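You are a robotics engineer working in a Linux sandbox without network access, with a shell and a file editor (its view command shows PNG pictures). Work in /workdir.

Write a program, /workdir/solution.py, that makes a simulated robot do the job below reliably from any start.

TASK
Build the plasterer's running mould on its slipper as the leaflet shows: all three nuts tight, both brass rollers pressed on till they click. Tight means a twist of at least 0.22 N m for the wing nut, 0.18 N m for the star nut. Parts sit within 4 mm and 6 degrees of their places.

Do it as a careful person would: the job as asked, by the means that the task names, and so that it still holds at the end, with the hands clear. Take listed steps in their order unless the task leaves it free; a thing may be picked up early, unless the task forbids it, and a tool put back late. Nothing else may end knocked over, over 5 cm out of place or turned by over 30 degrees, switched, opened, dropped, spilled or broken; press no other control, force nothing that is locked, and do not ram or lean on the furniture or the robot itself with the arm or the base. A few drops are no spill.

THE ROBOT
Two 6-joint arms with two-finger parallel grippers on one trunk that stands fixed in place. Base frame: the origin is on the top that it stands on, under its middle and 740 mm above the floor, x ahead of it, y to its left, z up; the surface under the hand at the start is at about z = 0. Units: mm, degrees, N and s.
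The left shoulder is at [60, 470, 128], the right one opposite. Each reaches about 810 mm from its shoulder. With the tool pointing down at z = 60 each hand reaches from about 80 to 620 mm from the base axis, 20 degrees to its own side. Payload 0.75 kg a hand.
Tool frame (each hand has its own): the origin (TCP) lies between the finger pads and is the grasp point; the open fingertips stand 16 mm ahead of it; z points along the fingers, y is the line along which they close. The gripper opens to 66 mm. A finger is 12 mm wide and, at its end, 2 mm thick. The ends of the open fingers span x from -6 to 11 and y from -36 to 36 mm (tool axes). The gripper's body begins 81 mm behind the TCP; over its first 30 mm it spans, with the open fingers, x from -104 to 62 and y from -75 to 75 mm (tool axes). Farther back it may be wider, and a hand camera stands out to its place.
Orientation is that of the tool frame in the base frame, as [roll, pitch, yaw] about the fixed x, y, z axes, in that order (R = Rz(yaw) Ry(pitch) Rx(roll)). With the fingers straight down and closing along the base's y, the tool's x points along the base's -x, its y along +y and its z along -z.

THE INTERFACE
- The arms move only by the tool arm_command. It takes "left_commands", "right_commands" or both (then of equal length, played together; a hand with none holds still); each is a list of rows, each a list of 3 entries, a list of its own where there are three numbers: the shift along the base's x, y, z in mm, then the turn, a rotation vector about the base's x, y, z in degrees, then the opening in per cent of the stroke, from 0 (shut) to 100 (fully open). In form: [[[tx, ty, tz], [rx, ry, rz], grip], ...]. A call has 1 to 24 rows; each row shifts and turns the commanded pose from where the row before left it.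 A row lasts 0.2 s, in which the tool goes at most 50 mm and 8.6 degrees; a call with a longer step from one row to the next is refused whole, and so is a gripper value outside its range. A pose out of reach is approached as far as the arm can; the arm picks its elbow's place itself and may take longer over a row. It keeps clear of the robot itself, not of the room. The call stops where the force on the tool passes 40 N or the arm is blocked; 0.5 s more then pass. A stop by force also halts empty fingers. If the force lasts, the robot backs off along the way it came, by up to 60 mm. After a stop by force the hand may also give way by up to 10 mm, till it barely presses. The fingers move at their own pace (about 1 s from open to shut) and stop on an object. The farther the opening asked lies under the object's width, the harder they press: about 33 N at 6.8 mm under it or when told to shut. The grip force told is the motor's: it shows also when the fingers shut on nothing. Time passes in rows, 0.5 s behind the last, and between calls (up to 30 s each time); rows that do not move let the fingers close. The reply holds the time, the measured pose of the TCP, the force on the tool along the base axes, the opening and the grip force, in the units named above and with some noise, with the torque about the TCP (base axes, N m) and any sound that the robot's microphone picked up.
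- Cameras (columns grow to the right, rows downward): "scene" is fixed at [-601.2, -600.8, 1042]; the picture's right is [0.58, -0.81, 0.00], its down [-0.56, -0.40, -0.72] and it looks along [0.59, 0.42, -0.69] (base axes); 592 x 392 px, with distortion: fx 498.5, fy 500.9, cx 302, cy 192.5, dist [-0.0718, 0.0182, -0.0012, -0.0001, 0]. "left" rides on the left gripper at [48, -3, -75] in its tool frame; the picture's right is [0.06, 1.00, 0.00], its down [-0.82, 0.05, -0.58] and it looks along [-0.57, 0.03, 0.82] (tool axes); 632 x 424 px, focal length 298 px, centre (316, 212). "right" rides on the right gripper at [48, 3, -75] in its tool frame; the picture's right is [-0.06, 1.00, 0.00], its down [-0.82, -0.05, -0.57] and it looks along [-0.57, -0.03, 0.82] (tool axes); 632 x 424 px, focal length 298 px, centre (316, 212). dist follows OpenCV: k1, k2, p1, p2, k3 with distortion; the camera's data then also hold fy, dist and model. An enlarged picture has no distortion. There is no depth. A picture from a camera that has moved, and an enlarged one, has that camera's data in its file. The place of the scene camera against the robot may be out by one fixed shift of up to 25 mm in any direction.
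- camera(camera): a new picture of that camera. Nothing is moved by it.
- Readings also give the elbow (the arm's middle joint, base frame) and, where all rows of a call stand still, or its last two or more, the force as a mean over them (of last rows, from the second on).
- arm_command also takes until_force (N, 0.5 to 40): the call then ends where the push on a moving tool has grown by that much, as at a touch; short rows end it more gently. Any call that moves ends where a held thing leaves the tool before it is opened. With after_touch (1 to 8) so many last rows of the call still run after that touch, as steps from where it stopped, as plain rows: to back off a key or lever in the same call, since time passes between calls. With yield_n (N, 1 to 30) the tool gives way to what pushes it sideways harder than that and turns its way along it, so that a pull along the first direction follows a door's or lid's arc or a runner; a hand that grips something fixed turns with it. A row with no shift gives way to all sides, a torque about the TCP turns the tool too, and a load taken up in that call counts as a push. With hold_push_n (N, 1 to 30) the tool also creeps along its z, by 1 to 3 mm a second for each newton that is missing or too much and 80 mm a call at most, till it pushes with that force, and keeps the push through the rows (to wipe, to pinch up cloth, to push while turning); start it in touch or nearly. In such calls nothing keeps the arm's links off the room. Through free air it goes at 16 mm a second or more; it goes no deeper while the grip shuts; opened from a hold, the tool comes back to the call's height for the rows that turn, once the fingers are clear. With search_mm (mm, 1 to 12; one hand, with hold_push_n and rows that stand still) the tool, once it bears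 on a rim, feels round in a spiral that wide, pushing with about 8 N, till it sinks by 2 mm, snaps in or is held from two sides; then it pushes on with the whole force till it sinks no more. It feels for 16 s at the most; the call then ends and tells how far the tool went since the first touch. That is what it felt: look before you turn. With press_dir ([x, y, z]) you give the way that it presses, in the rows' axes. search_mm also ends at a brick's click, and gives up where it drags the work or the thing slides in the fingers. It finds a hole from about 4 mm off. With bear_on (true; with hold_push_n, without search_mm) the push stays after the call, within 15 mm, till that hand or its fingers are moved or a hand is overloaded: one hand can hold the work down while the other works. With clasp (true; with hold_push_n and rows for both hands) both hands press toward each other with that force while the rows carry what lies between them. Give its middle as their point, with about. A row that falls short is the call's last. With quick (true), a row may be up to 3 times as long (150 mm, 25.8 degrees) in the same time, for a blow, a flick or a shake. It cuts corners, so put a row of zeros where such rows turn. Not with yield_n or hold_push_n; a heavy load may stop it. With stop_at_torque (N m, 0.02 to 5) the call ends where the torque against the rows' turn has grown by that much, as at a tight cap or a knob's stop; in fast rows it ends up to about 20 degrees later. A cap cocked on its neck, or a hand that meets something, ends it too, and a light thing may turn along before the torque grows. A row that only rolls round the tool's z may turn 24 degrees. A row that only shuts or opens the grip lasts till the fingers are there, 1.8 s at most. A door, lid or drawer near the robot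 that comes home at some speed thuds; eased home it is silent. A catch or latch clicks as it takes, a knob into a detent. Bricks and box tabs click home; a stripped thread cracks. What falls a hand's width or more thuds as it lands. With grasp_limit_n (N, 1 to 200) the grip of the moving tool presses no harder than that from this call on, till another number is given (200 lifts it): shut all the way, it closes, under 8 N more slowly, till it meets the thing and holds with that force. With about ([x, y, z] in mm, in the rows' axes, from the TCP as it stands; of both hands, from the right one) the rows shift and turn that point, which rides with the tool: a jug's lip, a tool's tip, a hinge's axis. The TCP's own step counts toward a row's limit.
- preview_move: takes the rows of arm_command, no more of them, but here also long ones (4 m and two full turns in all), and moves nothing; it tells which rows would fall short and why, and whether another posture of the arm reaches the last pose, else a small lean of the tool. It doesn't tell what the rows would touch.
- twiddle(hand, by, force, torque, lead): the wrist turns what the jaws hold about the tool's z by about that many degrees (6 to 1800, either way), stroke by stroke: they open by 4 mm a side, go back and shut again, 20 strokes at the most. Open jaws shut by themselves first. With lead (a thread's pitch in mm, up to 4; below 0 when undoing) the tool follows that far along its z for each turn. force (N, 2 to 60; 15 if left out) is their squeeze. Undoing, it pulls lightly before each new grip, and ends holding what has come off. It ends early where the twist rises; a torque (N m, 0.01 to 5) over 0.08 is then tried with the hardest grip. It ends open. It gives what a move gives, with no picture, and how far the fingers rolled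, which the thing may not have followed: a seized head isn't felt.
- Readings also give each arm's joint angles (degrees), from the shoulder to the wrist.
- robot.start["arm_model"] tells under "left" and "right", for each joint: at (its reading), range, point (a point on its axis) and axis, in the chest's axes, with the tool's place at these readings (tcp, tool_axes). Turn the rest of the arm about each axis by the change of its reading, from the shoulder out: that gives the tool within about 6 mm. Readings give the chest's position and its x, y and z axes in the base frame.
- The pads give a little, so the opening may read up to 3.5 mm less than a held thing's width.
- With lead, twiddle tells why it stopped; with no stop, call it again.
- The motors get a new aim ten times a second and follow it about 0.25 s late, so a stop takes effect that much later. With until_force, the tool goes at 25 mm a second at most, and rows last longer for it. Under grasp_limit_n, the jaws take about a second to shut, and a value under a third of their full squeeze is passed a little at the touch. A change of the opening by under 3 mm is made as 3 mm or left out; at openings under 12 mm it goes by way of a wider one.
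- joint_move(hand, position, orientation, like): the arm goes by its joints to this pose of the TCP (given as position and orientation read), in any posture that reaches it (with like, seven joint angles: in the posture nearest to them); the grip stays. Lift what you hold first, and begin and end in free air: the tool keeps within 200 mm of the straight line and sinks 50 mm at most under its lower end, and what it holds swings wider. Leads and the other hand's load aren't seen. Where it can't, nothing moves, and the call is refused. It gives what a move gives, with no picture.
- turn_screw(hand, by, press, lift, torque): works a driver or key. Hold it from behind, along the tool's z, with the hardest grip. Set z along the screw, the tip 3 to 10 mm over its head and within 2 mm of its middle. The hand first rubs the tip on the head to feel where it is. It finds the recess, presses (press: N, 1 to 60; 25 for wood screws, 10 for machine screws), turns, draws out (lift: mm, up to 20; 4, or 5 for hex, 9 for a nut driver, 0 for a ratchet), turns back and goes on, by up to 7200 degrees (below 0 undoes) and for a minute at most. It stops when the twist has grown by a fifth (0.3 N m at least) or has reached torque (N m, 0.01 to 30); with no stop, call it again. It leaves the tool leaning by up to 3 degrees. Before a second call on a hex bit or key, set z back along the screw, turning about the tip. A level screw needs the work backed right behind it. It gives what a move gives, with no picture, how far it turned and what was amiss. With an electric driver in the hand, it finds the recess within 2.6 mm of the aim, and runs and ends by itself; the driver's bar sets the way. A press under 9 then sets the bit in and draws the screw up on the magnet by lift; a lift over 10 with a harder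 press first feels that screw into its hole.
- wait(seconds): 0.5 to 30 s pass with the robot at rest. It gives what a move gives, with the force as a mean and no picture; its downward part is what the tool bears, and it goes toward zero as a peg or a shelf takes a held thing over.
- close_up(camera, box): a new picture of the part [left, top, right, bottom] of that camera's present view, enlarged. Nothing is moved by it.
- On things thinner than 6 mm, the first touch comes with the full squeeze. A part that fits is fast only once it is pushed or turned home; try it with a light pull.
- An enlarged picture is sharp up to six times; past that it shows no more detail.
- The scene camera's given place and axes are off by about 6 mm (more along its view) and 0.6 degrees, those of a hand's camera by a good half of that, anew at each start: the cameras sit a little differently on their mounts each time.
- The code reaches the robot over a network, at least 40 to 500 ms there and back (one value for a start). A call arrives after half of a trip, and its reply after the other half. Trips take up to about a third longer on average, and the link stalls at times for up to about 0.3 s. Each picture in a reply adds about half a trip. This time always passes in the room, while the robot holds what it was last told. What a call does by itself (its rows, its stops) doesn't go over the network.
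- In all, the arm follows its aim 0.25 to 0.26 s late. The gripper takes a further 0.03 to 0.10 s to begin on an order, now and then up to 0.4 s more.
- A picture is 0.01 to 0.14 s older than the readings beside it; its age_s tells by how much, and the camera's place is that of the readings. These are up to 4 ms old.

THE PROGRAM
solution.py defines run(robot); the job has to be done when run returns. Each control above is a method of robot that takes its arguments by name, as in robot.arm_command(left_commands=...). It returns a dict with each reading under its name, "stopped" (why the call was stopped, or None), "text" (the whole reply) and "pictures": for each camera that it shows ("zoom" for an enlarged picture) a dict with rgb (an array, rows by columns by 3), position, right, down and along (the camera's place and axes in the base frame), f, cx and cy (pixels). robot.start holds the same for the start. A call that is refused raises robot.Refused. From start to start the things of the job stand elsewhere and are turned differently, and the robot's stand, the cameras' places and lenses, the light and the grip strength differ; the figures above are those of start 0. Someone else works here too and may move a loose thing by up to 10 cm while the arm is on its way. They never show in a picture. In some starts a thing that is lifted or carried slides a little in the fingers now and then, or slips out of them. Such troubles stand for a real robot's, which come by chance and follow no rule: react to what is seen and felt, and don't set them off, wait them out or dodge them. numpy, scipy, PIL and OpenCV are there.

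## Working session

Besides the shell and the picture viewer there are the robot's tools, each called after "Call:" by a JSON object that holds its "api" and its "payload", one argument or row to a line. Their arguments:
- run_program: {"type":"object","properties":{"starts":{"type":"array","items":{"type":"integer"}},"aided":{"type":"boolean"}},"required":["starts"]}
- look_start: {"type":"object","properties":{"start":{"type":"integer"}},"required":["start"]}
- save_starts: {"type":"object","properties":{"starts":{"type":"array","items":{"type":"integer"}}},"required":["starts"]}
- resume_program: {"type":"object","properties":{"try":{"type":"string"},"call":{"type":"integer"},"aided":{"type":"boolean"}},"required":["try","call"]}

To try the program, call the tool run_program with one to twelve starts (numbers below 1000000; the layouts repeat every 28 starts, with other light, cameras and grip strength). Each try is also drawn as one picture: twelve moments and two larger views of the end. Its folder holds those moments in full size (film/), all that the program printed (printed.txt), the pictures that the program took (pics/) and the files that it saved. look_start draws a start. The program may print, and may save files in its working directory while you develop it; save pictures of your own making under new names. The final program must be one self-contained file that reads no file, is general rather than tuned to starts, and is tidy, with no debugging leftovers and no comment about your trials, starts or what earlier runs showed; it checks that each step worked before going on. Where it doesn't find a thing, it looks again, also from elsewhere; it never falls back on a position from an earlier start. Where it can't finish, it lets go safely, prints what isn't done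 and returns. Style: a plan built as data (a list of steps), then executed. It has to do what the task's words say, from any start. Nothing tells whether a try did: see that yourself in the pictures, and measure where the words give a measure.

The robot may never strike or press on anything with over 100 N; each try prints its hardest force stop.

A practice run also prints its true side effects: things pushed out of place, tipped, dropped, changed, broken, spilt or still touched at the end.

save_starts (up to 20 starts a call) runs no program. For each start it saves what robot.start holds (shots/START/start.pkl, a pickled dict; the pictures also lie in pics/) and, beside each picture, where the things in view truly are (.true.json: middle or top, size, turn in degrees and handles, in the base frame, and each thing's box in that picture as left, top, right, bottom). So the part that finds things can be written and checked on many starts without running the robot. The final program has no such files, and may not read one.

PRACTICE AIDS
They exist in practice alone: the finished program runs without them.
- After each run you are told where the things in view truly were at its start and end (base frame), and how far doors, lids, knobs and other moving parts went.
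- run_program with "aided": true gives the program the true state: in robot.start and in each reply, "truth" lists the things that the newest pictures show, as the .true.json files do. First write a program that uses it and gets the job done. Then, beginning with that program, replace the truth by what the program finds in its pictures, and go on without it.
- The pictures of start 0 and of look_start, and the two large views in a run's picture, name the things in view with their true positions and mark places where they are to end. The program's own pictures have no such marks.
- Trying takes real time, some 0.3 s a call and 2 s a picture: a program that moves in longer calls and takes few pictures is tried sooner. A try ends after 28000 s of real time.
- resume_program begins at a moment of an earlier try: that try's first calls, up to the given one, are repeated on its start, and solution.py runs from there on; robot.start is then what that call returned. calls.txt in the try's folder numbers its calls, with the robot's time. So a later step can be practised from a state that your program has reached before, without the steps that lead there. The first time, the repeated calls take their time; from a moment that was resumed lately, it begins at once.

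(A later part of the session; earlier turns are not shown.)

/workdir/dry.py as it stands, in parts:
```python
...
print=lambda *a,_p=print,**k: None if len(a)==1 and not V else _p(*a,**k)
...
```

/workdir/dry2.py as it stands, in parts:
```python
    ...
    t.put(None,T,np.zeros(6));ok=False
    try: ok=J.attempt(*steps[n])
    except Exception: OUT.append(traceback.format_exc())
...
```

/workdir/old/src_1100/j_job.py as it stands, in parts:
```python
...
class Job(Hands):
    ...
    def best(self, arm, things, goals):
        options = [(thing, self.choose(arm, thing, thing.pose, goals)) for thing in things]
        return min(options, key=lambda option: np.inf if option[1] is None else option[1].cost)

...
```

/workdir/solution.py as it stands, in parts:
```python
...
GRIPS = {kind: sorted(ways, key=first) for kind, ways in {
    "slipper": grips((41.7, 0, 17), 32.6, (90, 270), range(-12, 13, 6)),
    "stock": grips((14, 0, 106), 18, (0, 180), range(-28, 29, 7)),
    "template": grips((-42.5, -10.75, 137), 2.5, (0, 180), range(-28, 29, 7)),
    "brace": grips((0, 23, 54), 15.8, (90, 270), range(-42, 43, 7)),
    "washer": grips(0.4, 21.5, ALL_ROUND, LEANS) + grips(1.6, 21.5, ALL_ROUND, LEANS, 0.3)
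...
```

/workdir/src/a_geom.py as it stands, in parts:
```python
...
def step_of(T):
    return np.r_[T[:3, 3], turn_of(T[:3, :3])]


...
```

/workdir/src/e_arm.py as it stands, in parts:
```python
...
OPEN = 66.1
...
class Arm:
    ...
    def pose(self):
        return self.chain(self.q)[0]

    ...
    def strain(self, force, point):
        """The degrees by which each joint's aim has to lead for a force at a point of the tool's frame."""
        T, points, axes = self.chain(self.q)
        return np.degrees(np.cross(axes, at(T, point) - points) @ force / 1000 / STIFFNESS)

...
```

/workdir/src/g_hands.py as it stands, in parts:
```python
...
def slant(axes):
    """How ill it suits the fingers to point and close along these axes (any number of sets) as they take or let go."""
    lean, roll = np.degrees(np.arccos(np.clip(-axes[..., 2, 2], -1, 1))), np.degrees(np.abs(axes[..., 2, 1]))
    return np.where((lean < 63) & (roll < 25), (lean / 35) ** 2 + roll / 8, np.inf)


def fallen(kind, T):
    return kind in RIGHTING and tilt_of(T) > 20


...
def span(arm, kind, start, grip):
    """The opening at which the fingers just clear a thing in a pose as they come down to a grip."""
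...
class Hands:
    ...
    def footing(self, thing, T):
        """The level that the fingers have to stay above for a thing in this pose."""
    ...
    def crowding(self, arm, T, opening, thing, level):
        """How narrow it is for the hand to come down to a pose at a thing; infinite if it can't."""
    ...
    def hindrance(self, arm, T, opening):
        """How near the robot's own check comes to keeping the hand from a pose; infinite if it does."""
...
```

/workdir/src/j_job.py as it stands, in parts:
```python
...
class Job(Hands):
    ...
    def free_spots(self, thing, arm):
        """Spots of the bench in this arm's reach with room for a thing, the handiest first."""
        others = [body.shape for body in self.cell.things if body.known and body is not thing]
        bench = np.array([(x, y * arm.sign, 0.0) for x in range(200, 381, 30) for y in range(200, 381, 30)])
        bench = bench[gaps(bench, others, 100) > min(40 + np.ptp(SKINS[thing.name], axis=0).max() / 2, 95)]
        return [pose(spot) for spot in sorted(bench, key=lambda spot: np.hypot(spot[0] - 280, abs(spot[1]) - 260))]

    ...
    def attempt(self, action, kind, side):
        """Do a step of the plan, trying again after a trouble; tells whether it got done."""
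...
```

```bash
cd /workdir && python3 - <<'E'
s=open('dry2.py').read()
s=s.replace("    try: ok=J.attempt(*steps[n])","    try: getattr(J,'fit')(kind,getattr(c,steps[n][2]));ok=True\n    except Trouble as e: OUT.append('!!%s'%e)")
s+='''    if not ok:
        for a in c.arms:
            J.memo={};cnt=np.zeros(4,int);lv=J.footing(t,t.pose);best=[]
            for g in (RIGHTING[kind] if fallen(kind,t.pose) else GRIPS[kind]):
                U=t.pose@g.pose
                if slant(U)==np.inf: continue
                cnt[0]+=1
                if J.strain(a,U)==np.inf: continue
                cnt[1]+=1;op=min(span(a,kind,t.pose,g)+4,OPEN)
                if J.crowding(a,U,op,t,lv)==np.inf: continue
                cnt[2]+=1
                if J.hindrance(a,U,op)<np.inf: cnt[3]+=1;best.append(round(float(np.degrees(np.arccos(g.pose[2,2]*-1)))))
            print('     ',a.side,'slant,reach,room,free',cnt,'pose',step_of(t.pose).round(),'angles from top',sorted(set(best)),[len(J.free_spots(t,a))],flush=True)
'''
open('dry2.py','w').write(s)
E
(timeout 500 python3 dry2.py roller 14 0 > /tmp/a.txt 2>&1) & (timeout 250 python3 dry2.py template 10 0 > /tmp/b.txt 2>&1;  timeout 250 python3 dry2.py brace 12 0 >> /tmp/b.txt 2>&1); wait; cut -c1-250 /tmp/a.txt /tmp/b.txt
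```

```text
0 roller r [ 101. -103. -174.    2.] z0 8s FAIL !!the right hand can't get at the roller
      left slant,reach,room,free [240  38   0   0] pose [ 101. -103.   18.    9. -180.   -0.] angles from top [] [14]
      right slant,reach,room,free [240  93  22  22] pose [ 101. -103.   18.    9. -180.   -0.] angles from top [128, 135, 142, 150] [44]
1 roller l [305. -59. 162.   2.] z0 11s OK [r roll>265,-254,11 17.1] [r roll>250,-3,146 7.5] roll 2.7
2 roller r [ 110.  222. -147.    1.] z0 47s FAIL [l roll>296,285,11 3.5] [l roll>296,285,11 2.2] [l roll>296,285,11 2.2] [l roll>296,285,11 2.2] [l roll>296,285,11 2.2] [l roll>296,285,11 2.2] [l roll>296,285,11 2.2] !!the right hand can't get at the
      left slant,reach,room,free [102  76  43  43] pose [296. 285.  12.  47. -96. -96.] angles from top [68, 75, 82, 83, 90, 97, 98, 105, 112, 113, 120, 127, 128, 135, 142] [21]
      right slant,reach,room,free [102   0   0   0] pose [296. 285.  12.  47. -96. -96.] angles from top [] [43]
3 roller r [ 91. 217.  30.   1.] z0 49s FAIL [l roll>296,285,11 7.4] [l roll>296,285,11 2.2] [l roll>296,285,11 2.2] [l roll>296,285,11 2.2] [l roll>296,285,11 2.2] [l roll>296,285,11 2.2] [l roll>296,285,11 2.2] !!the right hand can't get at the rol
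      left slant,reach,room,free [102  76  45  45] pose [296. 285.  12.  47. -96. -96.] angles from top [68, 75, 82, 83, 90, 97, 98, 105, 112, 113, 120, 127, 128, 135, 142] [23]
      right slant,reach,room,free [102   0   0   0] pose [296. 285.  12.  47. -96. -96.] angles from top [] [32]
4 roller r [202.  38. 109.   2.] z21 49s FAIL [l roll>296,285,11 9.7] [l roll>296,285,11 2.2] [l roll>296,285,11 2.2] [l roll>296,285,11 2.2] [l roll>296,285,11 2.2] [l roll>296,285,11 2.2] [l roll>296,285,11 2.2] !!the right hand can't get at the ro
      left slant,reach,room,free [102  76  45  45] pose [296. 285.  12.  -7. -94. -53.] angles from top [68, 75, 82, 83, 90, 97, 98, 105, 112, 113, 120, 128, 135, 142] [23]
      right slant,reach,room,free [102   0   0   0] pose [296. 285.  12.  -7. -94. -53.] angles from top [] [37]
5 roller r [ 35. 300.  55.   1.] z0 4s OK [l roll>250,-3,146 7.1] roll 2.7
6 roller l [123.  35. -45.   2.] z0 7s FAIL !!the left hand can't get at the roller
      left slant,reach,room,free [240  87   0   0] pose [123.  35.  18. 166. -69.  -0.] angles from top [] [23]
      right slant,reach,room,free [240  68   0   0] pose [123.  35.  18. 166. -69.  -0.] angles from top [] [49]
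7 roller r [289. 206. -99.   2.] z0 48s FAIL [l roll>296,285,11 6.3] [l roll>296,285,11 2.2] [l roll>296,285,11 2.2] [l roll>296,285,11 2.2] [l roll>296,285,11 2.2] [l roll>296,285,11 2.2] [l roll>296,285,11 2.2] !!the right hand can't get at the rol
      left slant,reach,room,free [102  76  45  45] pose [296. 285.  12. -83. -41.  41.] angles from top [68, 75, 82, 83, 90, 97, 98, 105, 112, 113, 120, 128, 135, 142] [23]
      right slant,reach,room,free [102   0   0   0] pose [296. 285.  12. -83. -41.  41.] angles from top [] [30]
8 roller r [316.  14. 104.   1.] z0 4s OK [l roll>250,-3,146 6.6] roll 2.7
9 roller l [106. 133. 100.   2.] z0 44s FAIL [l roll>296,285,11 8.9] [l roll>296,285,11 2.2] [l roll>296,285,11 2.2] [l roll>296,285,11 2.2] [l roll>296,285,11 2.2] [l roll>296,285,11 2.2] [l roll>296,285,11 2.2] !!the left hand can't get at the roll
      left slant,reach,room,free [102  76  30  30] pose [296. 285.  12.  -7. -94. -53.] angles from top [68, 75, 82, 83, 90, 97, 98, 105, 112, 120, 128, 135] [17]
      right slant,reach,room,free [102   0   0   0] pose [296. 285.  12.  -7. -94. -53.] angles from top [] [46]
10 roller r [  82.  228. -126.    2.] z0 48s FAIL [l roll>296,285,11 8.0] [l roll>296,285,11 2.2] [l roll>296,285,11 2.2] [l roll>296,285,11 2.2] [l roll>296,285,11 2.2] [l roll>296,285,11 2.2] [l roll>296,285,11 2.2] !!the right hand can't get at th
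      left slant,reach,room,free [102  76  45  45] pose [296. 285.  12. -83. -41.  41.] angles from top [68, 75, 82, 83, 90, 97, 98, 105, 112, 113, 120, 128, 135, 142] [23]
      right slant,reach,room,free [102   0   0   0] pose [296. 285.  12. -83. -41.  41.] angles from top [] [27]
11 roller l [  64.  270. -155.    2.] z0 7s FAIL !!the left hand can't get at the roller
      left slant,reach,room,free [240  83  16  15] pose [  64.  270.   18.   39. -176.   -0.] angles from top [135, 142, 150] [13]
      right slant,reach,room,free [240   0   0   0] pose [  64.  270.   18.   39. -176.   -0.] angles from top [] [45]
12 roller r [ 304.  -40. -115.    1.] z0 8s OK [r roll>295,-254,11 8.3] roll 7.1
13 roller r [ 43. 278.  41.   2.] z0 46s FAIL [l roll>296,285,11 6.7] [l roll>296,285,11 2.2] [l roll>296,285,11 2.2] [l roll>296,285,11 2.2] [l roll>296,285,11 2.2] [l roll>296,285,11 2.2] [l roll>296,285,11 2.2] !!the right hand can't get at the ro
      left slant,reach,room,free [102  76  45  45] pose [296. 285.  12.  47. -96. -96.] angles from top [68, 75, 82, 83, 90, 97, 98, 105, 112, 113, 120, 127, 128, 135, 142] [23]
      right slant,reach,room,free [102   0   0   0] pose [296. 285.  12.  47. -96. -96.] angles from top [] [49]
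0 template l [299. 313. -14.   2.] z0 2s OK [l temp>175,315,14 7.1] temp 2.7
1 template l [262. 284. 136.   1.] z0 1s OK temp 7.6
2 template l [ 51. 291.  21.   1.] z0 3s FAIL [l star>289,290,0 4.1] [l roll>349,230,0 4.3] !!the left hand can't get at the template
      left slant,reach,room,free [61  0  0  0] pose [ 51. 291.  12.  89.  17.  17.] angles from top [] [1]
      right slant,reach,room,free [61  0  0  0] pose [ 51. 291.  12.  89.  17.  17.] angles from top [] [26]
3 template l [ 48. 233. -45.   1.] z0 3s FAIL [l star>289,290,0 3.4] [l roll>349,260,0 2.4] !!the left hand can't get at the template
      left slant,reach,room,free [61  0  0  0] pose [ 48. 233.  12.  85. -35. -35.] angles from top [] [1]
      right slant,reach,room,free [61  0  0  0] pose [ 48. 233.  12.  85. -35. -35.] angles from top [] [15]
4 template l [284. 192. -84.   2.] z0 1s OK [l temp>175,315,14 7.1] temp 2.7
5 template l [273. 279. -39.   2.] z0 1s OK [l temp>175,315,14 6.0] temp 2.7
6 template l [ 57. 286. 118.   2.] z0 6s FAIL [l star>289,290,0 8.1] !!the left hand can't get at the template
      left slant,reach,room,free [35  0  0  0] pose [ 57. 286.  -9. -49. -81.  95.] angles from top [] [2]
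      right slant,reach,room,free [35  0  0  0] pose [ 57. 286.  -9. -49. -81.  95.] angles from top [] [40]
7 template l [204. 170.  -1.   1.] z21 0s FAIL !!the left hand can't get at the template
      left slant,reach,room,free [61 35  0  0] pose [204. 170.  34.  90.  -1.  -1.] angles from top [] [11]
      right slant,reach,room,free [61 29  0  0] pose [204. 170.  34.  90.  -1.  -1.] angles from top [] [15]
8 template l [  75.  109. -145.    1.] z0 0s FAIL !!the left hand can't get at the template
      left slant,reach,room,free [61  0  0  0] pose [  75.  109.   12.   33. -108. -108.] angles from top [] [13]
      right slant,reach,room,free [61  0  0  0] pose [  75.  109.   12.   33. -108. -108.] angles from top [] [40]
9 template l [296. 259. -66.   2.] z0 1s OK [l temp>175,315,14 6.0] temp 2.7
0 brace l [ 216. -282. -174.    2.] z0 3s OK [r brac>260,-260,0 7.3] [r brac>198,73,22 3.2] brac 2.6
1 brace r [ 223. -110.  118.    1.] z21 1s FAIL !!the right hand can't get at the brace
      left slant,reach,room,free [10  0  0  0] pose [ 223. -110.   37.  -93.   56.   87.] angles from top [] [13]
      right slant,reach,room,free [10  1  0  0] pose [ 223. -110.   37.  -93.   56.   87.] angles from top [] [19]
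2 brace l [ 272.   28. -112.    3.] z0 2s OK [l brac>388,267,56 3.5] brac 6.9
3 brace l [ 288. -168. -179.    1.] z0 3s OK [r brac>260,-260,0 7.7] [r brac>198,73,22 4.2] brac 2.8
4 brace l [233. 136. 154.   3.] z21 1s OK [l brac>388,267,56 2.5] brac 7.1
5 brace l [ 314. -123.   -3.    3.] z0 3s OK [r brac>290,-227,55 2.5] [r brac>260,-260,0 6.1] [r brac>198,73,22 3.5] brac 2.6
6 brace r [ 286. -245. -161.    1.] z0 1s OK [r brac>290,-260,0 7.8] brac 2.6
7 brace l [323.  49. -99.   2.] z0 1s FAIL !!the left hand can't get at the brace
      left slant,reach,room,free [10 10  0  0] pose [323.  49.  15. -79. -68. -74.] angles from top [] [11]
      right slant,reach,room,free [10  0  0  0] pose [323.  49.  15. -79. -68. -74.] angles from top [] [15]
8 brace l [ 214. -217. -110.    3.] z0 3s OK [r brac>290,-260,0 5.8] [r brac>198,73,22 4.2] brac 2.8
9 brace r [219. -29. 100.   3.] z21 1s FAIL !!the right hand can't get at the brace
      left slant,reach,room,free [20  3  0  0] pose [219. -29.  78. -64. -77.  77.] angles from top [] [8]
      right slant,reach,room,free [20  4  0  0] pose [219. -29.  78. -64. -77.  77.] angles from top [] [31]
10 brace l [ 257. -239.   68.    2.] z0 3s OK [r brac>230,-260,0 9.8] [r brac>198,73,22 3.2] brac 2.6
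11 brace r [ 195.  118. -155.    2.] z21 3s OK [l brac>342,330,14 5.3] [l brac>320,350,0 9.5] [l brac>198,-79,22 3.4] brac 2.6
```

```bash
cd /workdir && cat t50.py | head -50; cat exp8.py; cat drops.py; cat exp6.py; cat devhooks.py
```

```text
exec(open('t49.py').read().split("if __name__=='__main__':\n    tiles")[0])
import time
def log(*a):
    if V: print(*a)
idx=pickle.load(open('dropidx.pkl','rb'));kinds=sys.argv[2:];part,n=map(int,sys.argv[1].split('/'))
idx=[e for e in idx if (not kinds or e[1].split()[0] in kinds or e[0][-8:-4] in kinds) and (e[2] or e[1] not in SYMMETRY)]
os.makedirs('v/d',exist_ok=True)
for p,kind,zoom,t in idx[part::n]:
    d=load_drop(p);J=d['J'];c=J.cell;arm=getattr(c,d['side']);pic=Picture(d['raw']);th=c.things[d['k']]
    for b in c.belief.members: b.upset=False
    th.upset=True;J.scout.tried=[];t0=time.time();J.scout.spot(pic,arm,th)
    tr=sorted(J.scout.tried,key=lambda x:-x[0]);mid=(SKINS[kind].min(0)+SKINS[kind].max(0))/2
    def desc(x):
        T=x[2];return 'q%.2f p%d t%.0f d%.0f'%(x[0],x[4],tilt_of(T),norm(at(T,mid)-t['centre']))
    riv=[x for x in tr if norm(x[2][:3,2]-tr[0][2][:3,2])>.6][:1] if tr else []
    name=p.split('start')[1].replace('/drop_','_')[:-4]
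    print('%-8s %-9s t%3d'%(kind,name,t['tilt']),'FOUND' if th.known else '-----',*map(desc,tr[:1]),'|',*map(desc,riv),'%.0fs'%(time.time()-t0),flush=True)
    im=pic.rgb.copy()
    if tr: im=overlay(pic,arm.camera.pose,(th.solids,tr[0][2]),c.backdrop(arm,th))
    px,dep=pic.project(arm.camera.pose,np.array(t['centre'],float));r=int(pic.f/dep*(32 if kind in SYMMETRY else 150))
    im=cv2.resize(cv2.getRectSubPix(im,(2*r,2*r),tuple(map(float,px.clip(0,pic.size-1)))),(350,350),interpolation=cv2.INTER_AREA)
    cv2.putText(im,'%s %s'%(name,'F' if th.known else '-'),(2,12),0,.42,(255,0,0),1);Image.fromarray(im).save('v/d/%s_%s.png'%(kind[:4],name))
def truth_of(kind):
    return [t for t in STATE['truth'] or [] if kind in t['name']]
def record(J,arm,thing,tag):
    c=J.cell;spot=thing.pose[:3,3]*(1,1,0)+Z*15;thing.lose();out=[]
    arm.set_grip(OPEN);c.park(c.other(arm))
    prev=None
    for k in range(2):
        for T in c.viewpoints(arm,spot+np.array([[0,0,0],[30,0,0],[0,30,0],[-30,0,0],[0,-30,0]]),270,slopes=(55,70,85),liking=lambda ray:0 if prev is None else -2*ray@prev)[:4]:
            if c.route(arm,arm.joints(T)) is not None and c.reaches(arm,T): break
        else: continue
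        c.travel(arm,T);arm.pause(2);prev=unit((spot-arm.camera.pose[:3,3])*(1,1,0))
        for zoom in (0,1):
            near=sorted(truth_of(thing.name),key=lambda t:norm(np.array(t['centre'])-spot))
            if zoom and near: spot=np.array(near[0]['centre'],float)
            if zoom and thing.name not in SYMMETRY: continue
            pic=arm.snap(c.frame(arm,spot+np.vstack([np.eye(3),-np.eye(3)])*(70,70,20)) if zoom else None)
            for t in c.landmarks(thing): c.fit(pic,arm,t)
            r=c.robot;c.robot=None;J.memo={}
            pickle.dump(dict(J=J,side=arm.side,raw=STATE['raw'],truth=STATE['truth'],kind=thing.name,k=c.things.index(thing),zoom=zoom),open('drop_%04d.pkl'%STATE['calls'],'wb'));c.robot=r
    log('LANDED',thing.name,[(t['centre'],t['yaw'],t['tilt']) for t in near[:1]])
def drop(J,kind,side):
    arm=getattr(J.cell,side);J.memo={};DROP['on']=True
    if not [t for t in J.cell.all(kind) if t.known and t not in J.fitted.values()]: return
    try: J.fit(kind,arm);log('no drop',kind)
    except Trouble as t:
        log('TROUBLE',t)
        if 'slipped' in str(t):
            th=t.lost[0];a=min(J.cell.arms,key=lambda a:norm((a.pose-th.pose)[:3,3]));a.line(moved(a.pose,Z*40));record(J,a,th,kind)
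        else:
            try: J.recover([],lambda h:False)
            except Trouble: pass
    DROP['on']=False
def pinch_test(J):
    c=J.cell;arm=c.left
    th=max(c.all('roller'),key=lambda t:t.pose[0,3]);J.move_to([arm],[th],None,[flat(270,330,0,a) for a in ALL_ROUND],np.inf)
    keep=GRIPS['roller']
    for shy in (9,11,13):
        GRIPS['roller']=grips(12.0,23,ALL_ROUND,(-58,58),0,shy=shy);J.memo={}
        try: log('SHY',shy,J.move_to([arm],[th],None,[flat(270+(shy-11)*10,300,0,a) for a in ALL_ROUND],np.inf) is not None)
        except Trouble as t: log('SHY',shy,t);J.recover(t.lost,lambda h:False)
    GRIPS['roller']=keep
def j1_probe(J):
    c=J.cell;A=c.left;c.travel(A,pose((190,150,330),downward(-70)))
    for q in ([0,-20,100,0,90,0],[0,20,90,0,60,0],[0,-60,130,0,40,0],[0,45,40,0,60,0],[0,30,90,-40,70,90],[0,-40,90,0,110,0]):
        res=[]
        for j1 in (-75.5,-77.5,-82,-90):
            q=np.array(q,float);q[0]=j1;P=[forward(A.shoulder,a)[0] for a in np.linspace(A.aim,q,7)]
            t=c.robot.preview_move(left_commands=[[[float(v) for v in B[:3,3]-U[:3,3]],[float(v) for v in turn_of(B[:3,:3]@U[:3,:3].T)],100.] for U,B in zip(P,P[1:])])['text'];res.append('6' not in t.split('(')[0])
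        log('J1',q,res,t[:300])
def run(robot):
    robot=Counted(robot);t0=time.time();J=Job(Cell(robot));J.scout.find=lambda *a,_f=J.scout.find,**k:None
    del J.scout.find
    try:
        J.attempt(*PLAN[0]);J.attempt(*PLAN[1])
        peg=any(t.pose[2,3]>17 and tilt_of(t.pose)<5 and t.pose[1,3]<-300 for t in J.cell.all('washer'))
        Scout.find=lambda *a,**k:None
        if peg:
            for step in PLAN[2:8]: log('STEP',*step,J.attempt(*step))
            todo=[('wing nut','right'),('wing nut','left'),('template','left'),('star nut','left'),('roller','left'),('roller','right')]
        else:
            if np.mean(robot.start['pictures']['left']['rgb'])%2<1: pinch_test(J)
            else: j1_probe(J)
            todo=[('stock','left'),('brace','right'),('brace','left'),('washer','right'),('wing nut','right'),('wing nut','left'),('template','left'),('star nut','left'),('roller','left'),('roller','right')]
        for kind,side in todo:
            try: drop(J,kind,side)
            except (Trouble,robot.Refused) as t: log('skip',t)
    except Exception: log(traceback.format_exc());print(traceback.format_exc()[-400:])
    finish();print('real %.0f'%(time.time()-t0),'sim %.0f'%STATE['time'])
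# dev: let go of a load part of the way through its next carrying move
DROP = dict(on=False, rng=np.random.default_rng(int(time.time() * 1000) % 100000))
_send = Arm.send
def send(self, rows, **o):
    if DROP['on'] and self.load is not None and len(rows) >= 9 and DROP.get('travel'):
        DROP['on'] = False
        rows = rows[:int(DROP['rng'].uniform(.35, .9) * min(len(rows), 24)) + 2]
        a, b = float(np.clip(100 * self.grip / OPEN, 0, 100)), float(min(100, 100 * (self.opening + 10) / OPEN))
        self.cell.call('arm_command', **{self.side + '_commands': [[[float(v) for v in s], [float(v) for v in r], a if k < len(rows) - 3 else b] for k, (s, r) in enumerate(rows)]})
        for arm in [self]: arm.aim, arm.doubt = arm.q + give(arm.q)[0], np.full(6, 0.5)
        self.grip = self.opening + 10
        thing, self.load = self.load, None
        log('DROPPED', thing.name, step_of(thing.pose))
        raise Trouble("the %s slipped out of the fingers" % thing.name, thing)
    return _send(self, rows, **o)
Arm.send = send
_travel = Cell.travel
def travel(self, arm, T):
    DROP['travel'] = True
    try: _travel(self, arm, T)
    finally: DROP['travel'] = False
Cell.travel = travel
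def run(robot):
    robot=Counted(robot);t0=time.time()
    if robot.start['time']>0:
        def far(p):
            c=pickle.load(open(p,'rb'))[0].cell
            return sum(norm((a.read-reading(robot.start,a.side))[:3,3]) for a in c.arms)
        J=restore(robot,min(open('/workdir/resume.txt').read().split(),key=far))
    else:
        J=Job(Cell(robot));J.n=0
    try:
        stop=J.n+1 if robot.start['time']>0 and os.path.exists('/workdir/one.txt') else len(PLAN)
        while J.n<stop:
            log('STEP',J.n,*PLAN[J.n],'real %.0f'%(time.time()-t0))
            if not J.attempt(*PLAN[J.n]): print('FAILED',PLAN[J.n]);break
            J.n+=1;J.memo={};checkpoint(J,J.n)
    except Exception: log(traceback.format_exc());print(traceback.format_exc()[-400:])
    finish();print('step',J.n,'real %.0f'%(time.time()-t0),'sim %.0f'%STATE['time'])


# ================================================================ development only
import pickle, time, sys, os, traceback
from PIL import Image
np.set_printoptions(precision=2, suppress=True, linewidth=200)
LOGF = open('log.txt', 'w')
STATE = dict(calls=0, pic=0, time=0.0, truth=None, fits=[])
def log(*a):
    print('[%d %.0fs]' % (STATE['calls'], STATE['time']), *a, file=LOGF, flush=True)
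class Counted:
    def __init__(s, r): s.r = r; s.start = r.start; s.Refused = r.Refused
    def __getattr__(s, n):
        f = getattr(s.r, n)
        def g(**k):
            STATE['calls'] += 1
            t0 = time.time(); r = f(**k); STATE['in_' + n] = STATE.get('in_' + n, 0) + time.time() - t0; STATE['time'] = r.get('time', STATE['time'])
            if r.get('truth'): STATE['truth'] = r['truth']
            if r.get('pictures'): STATE['pic'] = STATE['calls']; STATE['raw'] = list(r['pictures'].values())[0]
            extra = {a: b for a, b in k.items() if 'commands' not in a}
            if n not in ('camera', 'close_up', 'preview_move'):
                lines = [l for l in r['text'].split('\n') if l and not l.startswith(('left_', 'right_', 'left joints', 'right joints', 'time', 'chest', 'truth', 'stops so far', 'stopped in'))]
                if r['stopped'] or lines or (extra and n != 'wait'): log(n, extra, 'stopped:', r['stopped'], ' | '.join(lines)[:400])
            if n == 'preview_move' and 'short' in r['text']: log('preview', r['text'][:60])
            return r
        return g
_measure = Cell.measure
def measure(self, picture, arm, thing, *a, **k):
    found, spread = _measure(self, picture, arm, thing, *a, **k)
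    if found is not None and not k:
        log('  fit', STATE['pic'], arm.side, thing.name, 'q %.2f n %d' % (found.quality, found.count), 'step', found.step, 'sd', np.sqrt(np.diag(spread)))
        others = self.around(arm, thing) + ([] if thing is arm.fingers else [arm.fingers.shape])
        T = thing.pose @ nudge(found.step)
        o = Outline(picture, arm.camera.pose, (thing.solids, T), others, 5)
        os.makedirs('ov', exist_ok=True)
        if not hasattr(picture, 'ov'): picture.ov = picture.rgb.copy()
        if len(o.points):
            off, w = find_edges(picture, o, 3)
            for p, a, b in zip(o.pixels, off, w):
                cv2.circle(picture.ov, tuple(int(v) for v in np.round(p * 8)), 7, (0, 255, 255) if b > .25 and abs(a) < 1.2 else (255, 0, 255), -1, cv2.LINE_AA, 3)
        Image.fromarray(picture.ov).save('ov/%04d_%s.jpg' % (STATE['pic'], arm.side), quality=88)
        STATE['fits'].append(dict(pic=STATE['pic'], side=arm.side, kind=thing.name, T=T, cam=arm.camera.pose, q=found.quality, opening=arm.opening, tool=arm.pose,
                                  others=[(t.name, t.pose) for t in self.things if t.known and t is not thing], arm2=(self.other(arm).opening, self.other(arm).links(self.other(arm).q))))
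    return found, spread
Cell.measure = measure
_follow = Arm.follow
def follow(self, path, pace=30.0, free=True, **o):
    q0, a0, sag = self.q.copy(), self.aim.copy(), self.doubt.copy()
    r = _follow(self, path, pace, free, **o)
    STATE.setdefault('moves', []).append(dict(call=STATE['calls'], side=self.side, q0=q0, a0=a0, sag=sag, path=np.array(path), aim=self.aim.copy(), q=self.q.copy(), free=free, load=self.load and self.load.name, stopped=r['stopped'], force=r[self.side + '_force']))
    return r
Arm.follow = follow
def from_truth(cell, truth):
    used = []
    def place(kind, T, sd=(3, 3, .1, .05, .05, 1.5)):
        t = [t for t in cell.all(kind) if t not in used][0]; used.append(t); t.put(None, T, sd)
    place('tray', flat(40, -300), (1, 1, .1, .05, .05, .3)); place('socket', flat(215, 195, 22), (1, 1, .1, .05, .05, .3)); place('hanger', flat(175, 315, 14), (1, 1, .1, .05, .05, .3))
    place('stock', flat(215, 195, 22), (1, 1, .5, .5, .3, .5)); place('template', flat(175, 315, 14), (1, 1, .5, .5, .5, 1))
    for t in truth:
        n = t['name']; x, y, z = t['centre']; h = t['yaw'] + 90
        for kind in ('slipper', 'brace', 'roller', 'leaflet'):
            if kind in n: place(kind, flat(x, y, 0, h), (1, 1, .1, .05, .05, .7))
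        if 'star' in n: place('star nut', flat(x, y, 0, h), (1, 1, .1, .05, .05, 3))
        if 'wing' in n: place('wing nut', flat(x, y, 8, h), (1, 1, .1, .05, .05, 2))
        if 'washer' in n:
            peg = np.array([12, -260 if y > -300 else -340]); d = unit(np.r_[peg - (x, y), 0.])
            place('washer', pose((x, y, z - .5), turn(np.cross(d, Z) * t['tilt'])) @ pose((0, 0, -2.5)), (1, 1, .5, .05 + t['tilt'] / 8, .05 + t['tilt'] / 8, .1))
def checkpoint(obj, name):
    cell = obj if isinstance(obj, Cell) else obj.cell
    r = cell.robot; cell.robot = None
    pickle.dump((obj, STATE['calls']), open('ck_%04d.pkl' % STATE['calls'], 'wb')); cell.robot = r
    log('CHECKPOINT', name)
def restore(robot, path):
    obj, STATE['calls'] = pickle.load(open(path, 'rb'))
    cell = obj if isinstance(obj, Cell) else obj.cell
    cell.robot = robot
    for t in cell.things: t.solids = SHAPES[t.name]
    for t in cell.belief.members:
        if 'known' in t.__dict__: t.placed = t.__dict__.pop('known')
    for a in cell.arms: a.fingers.solids = finger_shape(a.opening)
    return obj
def finish():
    log({k: round(v) for k, v in STATE.items() if k.startswith('in_')}, 'cpu', round(time.process_time()))
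    pickle.dump(STATE['fits'], open('fits.pkl', 'wb')); pickle.dump(STATE.get('moves'), open('moves.pkl', 'wb'))
_m = sys.modules['devmod'] = type(sys)('devmod')
for _k, _v in list(globals().items()):
    if isinstance(_v, type) and _v.__module__ == __name__: _v.__module__ = 'devmod'; setattr(_m, _k, _v)
```

```bash
cd /workdir && grep -h LANDED runs/036_start*/log.txt | sed 's/.*LANDED //' | sort | awk '{printf "%s; ", $0} END {print ""}' | sed 's/\.[0-9]//g; s/[()]//g; s/, /,/g' | fold -w 220; grep -h "J1\|SHY" runs/036_start*/log.txt | cut -c1-150 | head -20
```

```text
brace [[168,-63,33],-115,94]; brace [[170,-45,33],-116,94]; brace [[174,-272,48],-102,0]; brace [[212,-141,30],8,107]; brace [[224,-73,70],153,0]; brace [[225,-25,70],-84,0]; brace [[227,66,70],-91,0]; brace [[240,-260,4
8],-105,0]; brace [[271,-189,48],-98,0]; brace [[287,-144,48],-91,0]; brace [[297,-230,48],-105,0]; brace [[313,-196,48],-97,0]; roller [[126,182,9],-96,0]; roller [[137,18,11],-88,88]; roller [[138,151,9],-89,0]; roller
 [[153,-57,31],-50,0]; roller [[173,144,30],-22,24]; roller [[194,-1,156],-108,0]; roller [[197,153,26],33,126]; roller [[215,-78,59],-57,4]; roller [[227,-71,31],69,0]; roller [[70,72,9],-106,0]; roller [[77,99,31],-61,
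15]; roller [[86,119,9],-71,0]; roller [[91,173,9],-113,0]; roller [[96,196,9],141,180]; star nut [[-4,62,16],169,93]; star nut [[103,193,17],-160,90]; star nut [[162,31,37],112,180]; star nut [[185,19,37],-22,0]; star n
ut [[192,102,35],-4,67]; star nut [[29,144,15],-168,180]; star nut [[318,142,13],95,68]; star nut [[69,62,15],129,90]; star nut [[84,82,15],-131,180]; stock [[123,21,25],0,101]; stock [[198,6,40],70,98]; stock [[212,36,1
01],-90,0]; stock [[220,40,101],-90,0]; stock [[228,129,101],-90,0]; stock [[229,19,101],-91,0]; template [[115,242,26],0,100]; template [[120,45,27],-1,80]; template [[121,84,15],-127,98]; template [[150,184,33],3,90]; 
template [[189,103,20],171,89]; template [[209,92,33],170,90]; template [[36,280,3],9,81]; template [[50,230,11],86,90]; template [[88,88,11],-45,90]; template [[97,140,17],173,98]; washer [[111,-223,7],167,159]; washer 
[[117,-230,3],81,180]; washer [[211,-116,25],-89,0]; washer [[214,-182,3],-172,180]; washer [[324,-228,3],90,0]; washer [[89,-187,3],-97,0]; washer [[96,-215,7],-86,23]; wing nut [[115,-70,7],-153,114]; wing nut [[117,-1
39,12],-68,0]; wing nut [[117,5,7],-173,90]; wing nut [[121,-119,12],-67,0]; wing nut [[128,-187,12],-50,0]; wing nut [[128,-187,12],-50,0]; wing nut [[128,-280,7],-153,90]; wing nut [[130,-12,14],178,42]; wing nut [[134
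,-227,12],-120,0]; wing nut [[137,-199,12],-98,0]; wing nut [[160,-150,12],-27,0]; wing nut [[195,-133,34],-108,0]; wing nut [[195,-84,29],93,114]; wing nut [[201,-136,34],-30,0]; wing nut [[204,-65,29],47,90]; wing nut 
[[211,-28,29],4,90]; wing nut [[225,-135,34],-117,0]; wing nut [[281,-127,7],127,114]; wing nut [[310,-18,12],-177,0]; 
[51 139s] J1 [-90. -20. 100.   0.  90.   0.] [True, True, False, False] left hand would fall short: row 3, 4, 5, 6 (row 3: the arm would meet the robo
[55 139s] J1 [-90.  20.  90.   0.  60.   0.] [True, False, False, False] left hand would fall short: row 3, 4, 5, 6 (row 3: the arm would meet the rob
[59 139s] J1 [-90. -60. 130.   0.  40.   0.] [True, True, False, False] left hand would fall short: row 3, 4, 5, 6 (row 3: the arm would meet the robo
[63 139s] J1 [-90.  45.  40.   0.  60.   0.] [True, False, False, False] left hand would fall short: row 3, 4, 5, 6 (row 3: the arm would meet the rob
[67 139s] J1 [-90.  30.  90. -40.  70.  90.] [False, False, False, False] left hand would fall short: row 3, 4, 5, 6 (row 3: the arm would meet the ro
[71 139s] J1 [-90. -40.  90.   0. 110.   0.] [True, True, False, True] left hand would fall short: row 3, 4, 5 (row 3: the arm would meet the robot's 
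[52 159s] J1 [-90. -20. 100.   0.  90.   0.] [True, False, False, False] left hand would fall short: row 3, 4, 5, 6 (row 3: the arm would meet the rob
[56 159s] J1 [-90.  20.  90.   0.  60.   0.] [True, False, False, False] left hand would fall short: row 3, 4, 5, 6 (row 3: the arm would meet the rob
[60 159s] J1 [-90. -60. 130.   0.  40.   0.] [True, True, False, False] left hand would fall short: row 3, 4, 5, 6 (row 3: the arm would meet the robo
[64 159s] J1 [-90.  45.  40.   0.  60.   0.] [True, False, False, False] left hand would fall short: row 3, 4, 5, 6 (row 3: the arm would meet the rob
[68 159s] J1 [-90.  30.  90. -40.  70.  90.] [False, False, False, False] left hand would fall short: row 3, 4, 5, 6 (row 3: the arm would meet the ro
[72 159s] J1 [-90. -40.  90.   0. 110.   0.] [True, True, False, True] left hand would fall short: row 3, 4, 5 (row 3: the arm would meet the robot's 
[60 213s] J1 [-90. -20. 100.   0.  90.   0.] [True, False, False, False] left hand would fall short: row 3, 4, 5, 6 (row 3: the arm would meet the rob
[64 213s] J1 [-90.  20.  90.   0.  60.   0.] [True, False, False, False] left hand would fall short: row 3, 4, 5, 6 (row 3: the arm would meet the rob
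[68 213s] J1 [-90. -60. 130.   0.  40.   0.] [True, False, False, False] left hand would fall short: row 3, 4, 5, 6 (row 3: the arm would meet the rob
[72 213s] J1 [-90.  45.  40.   0.  60.   0.] [True, False, False, False] left hand would fall short: row 3, 4, 5, 6 (row 3: the arm would meet the rob
[76 213s] J1 [-90.  30.  90. -40.  70.  90.] [False, False, False, False] left hand would fall short: row 3, 4, 5, 6 (row 3: the arm would meet the ro
[80 213s] J1 [-90. -40.  90.   0. 110.   0.] [True, True, False, False] left hand would fall short: row 3, 4, 5, 6 (row 3: the arm would meet the robo
[105 252s] J1 [-90. -20. 100.   0.  90.   0.] [True, False, False, False] left hand would fall short: row 3, 4, 5, 6 (row 3: the arm would meet the ro
[109 252s] J1 [-90.  20.  90.   0.  60.   0.] [True, False, False, False] left hand would fall short: row 3, 4, 5, 6 (row 3: the arm would meet the ro
```

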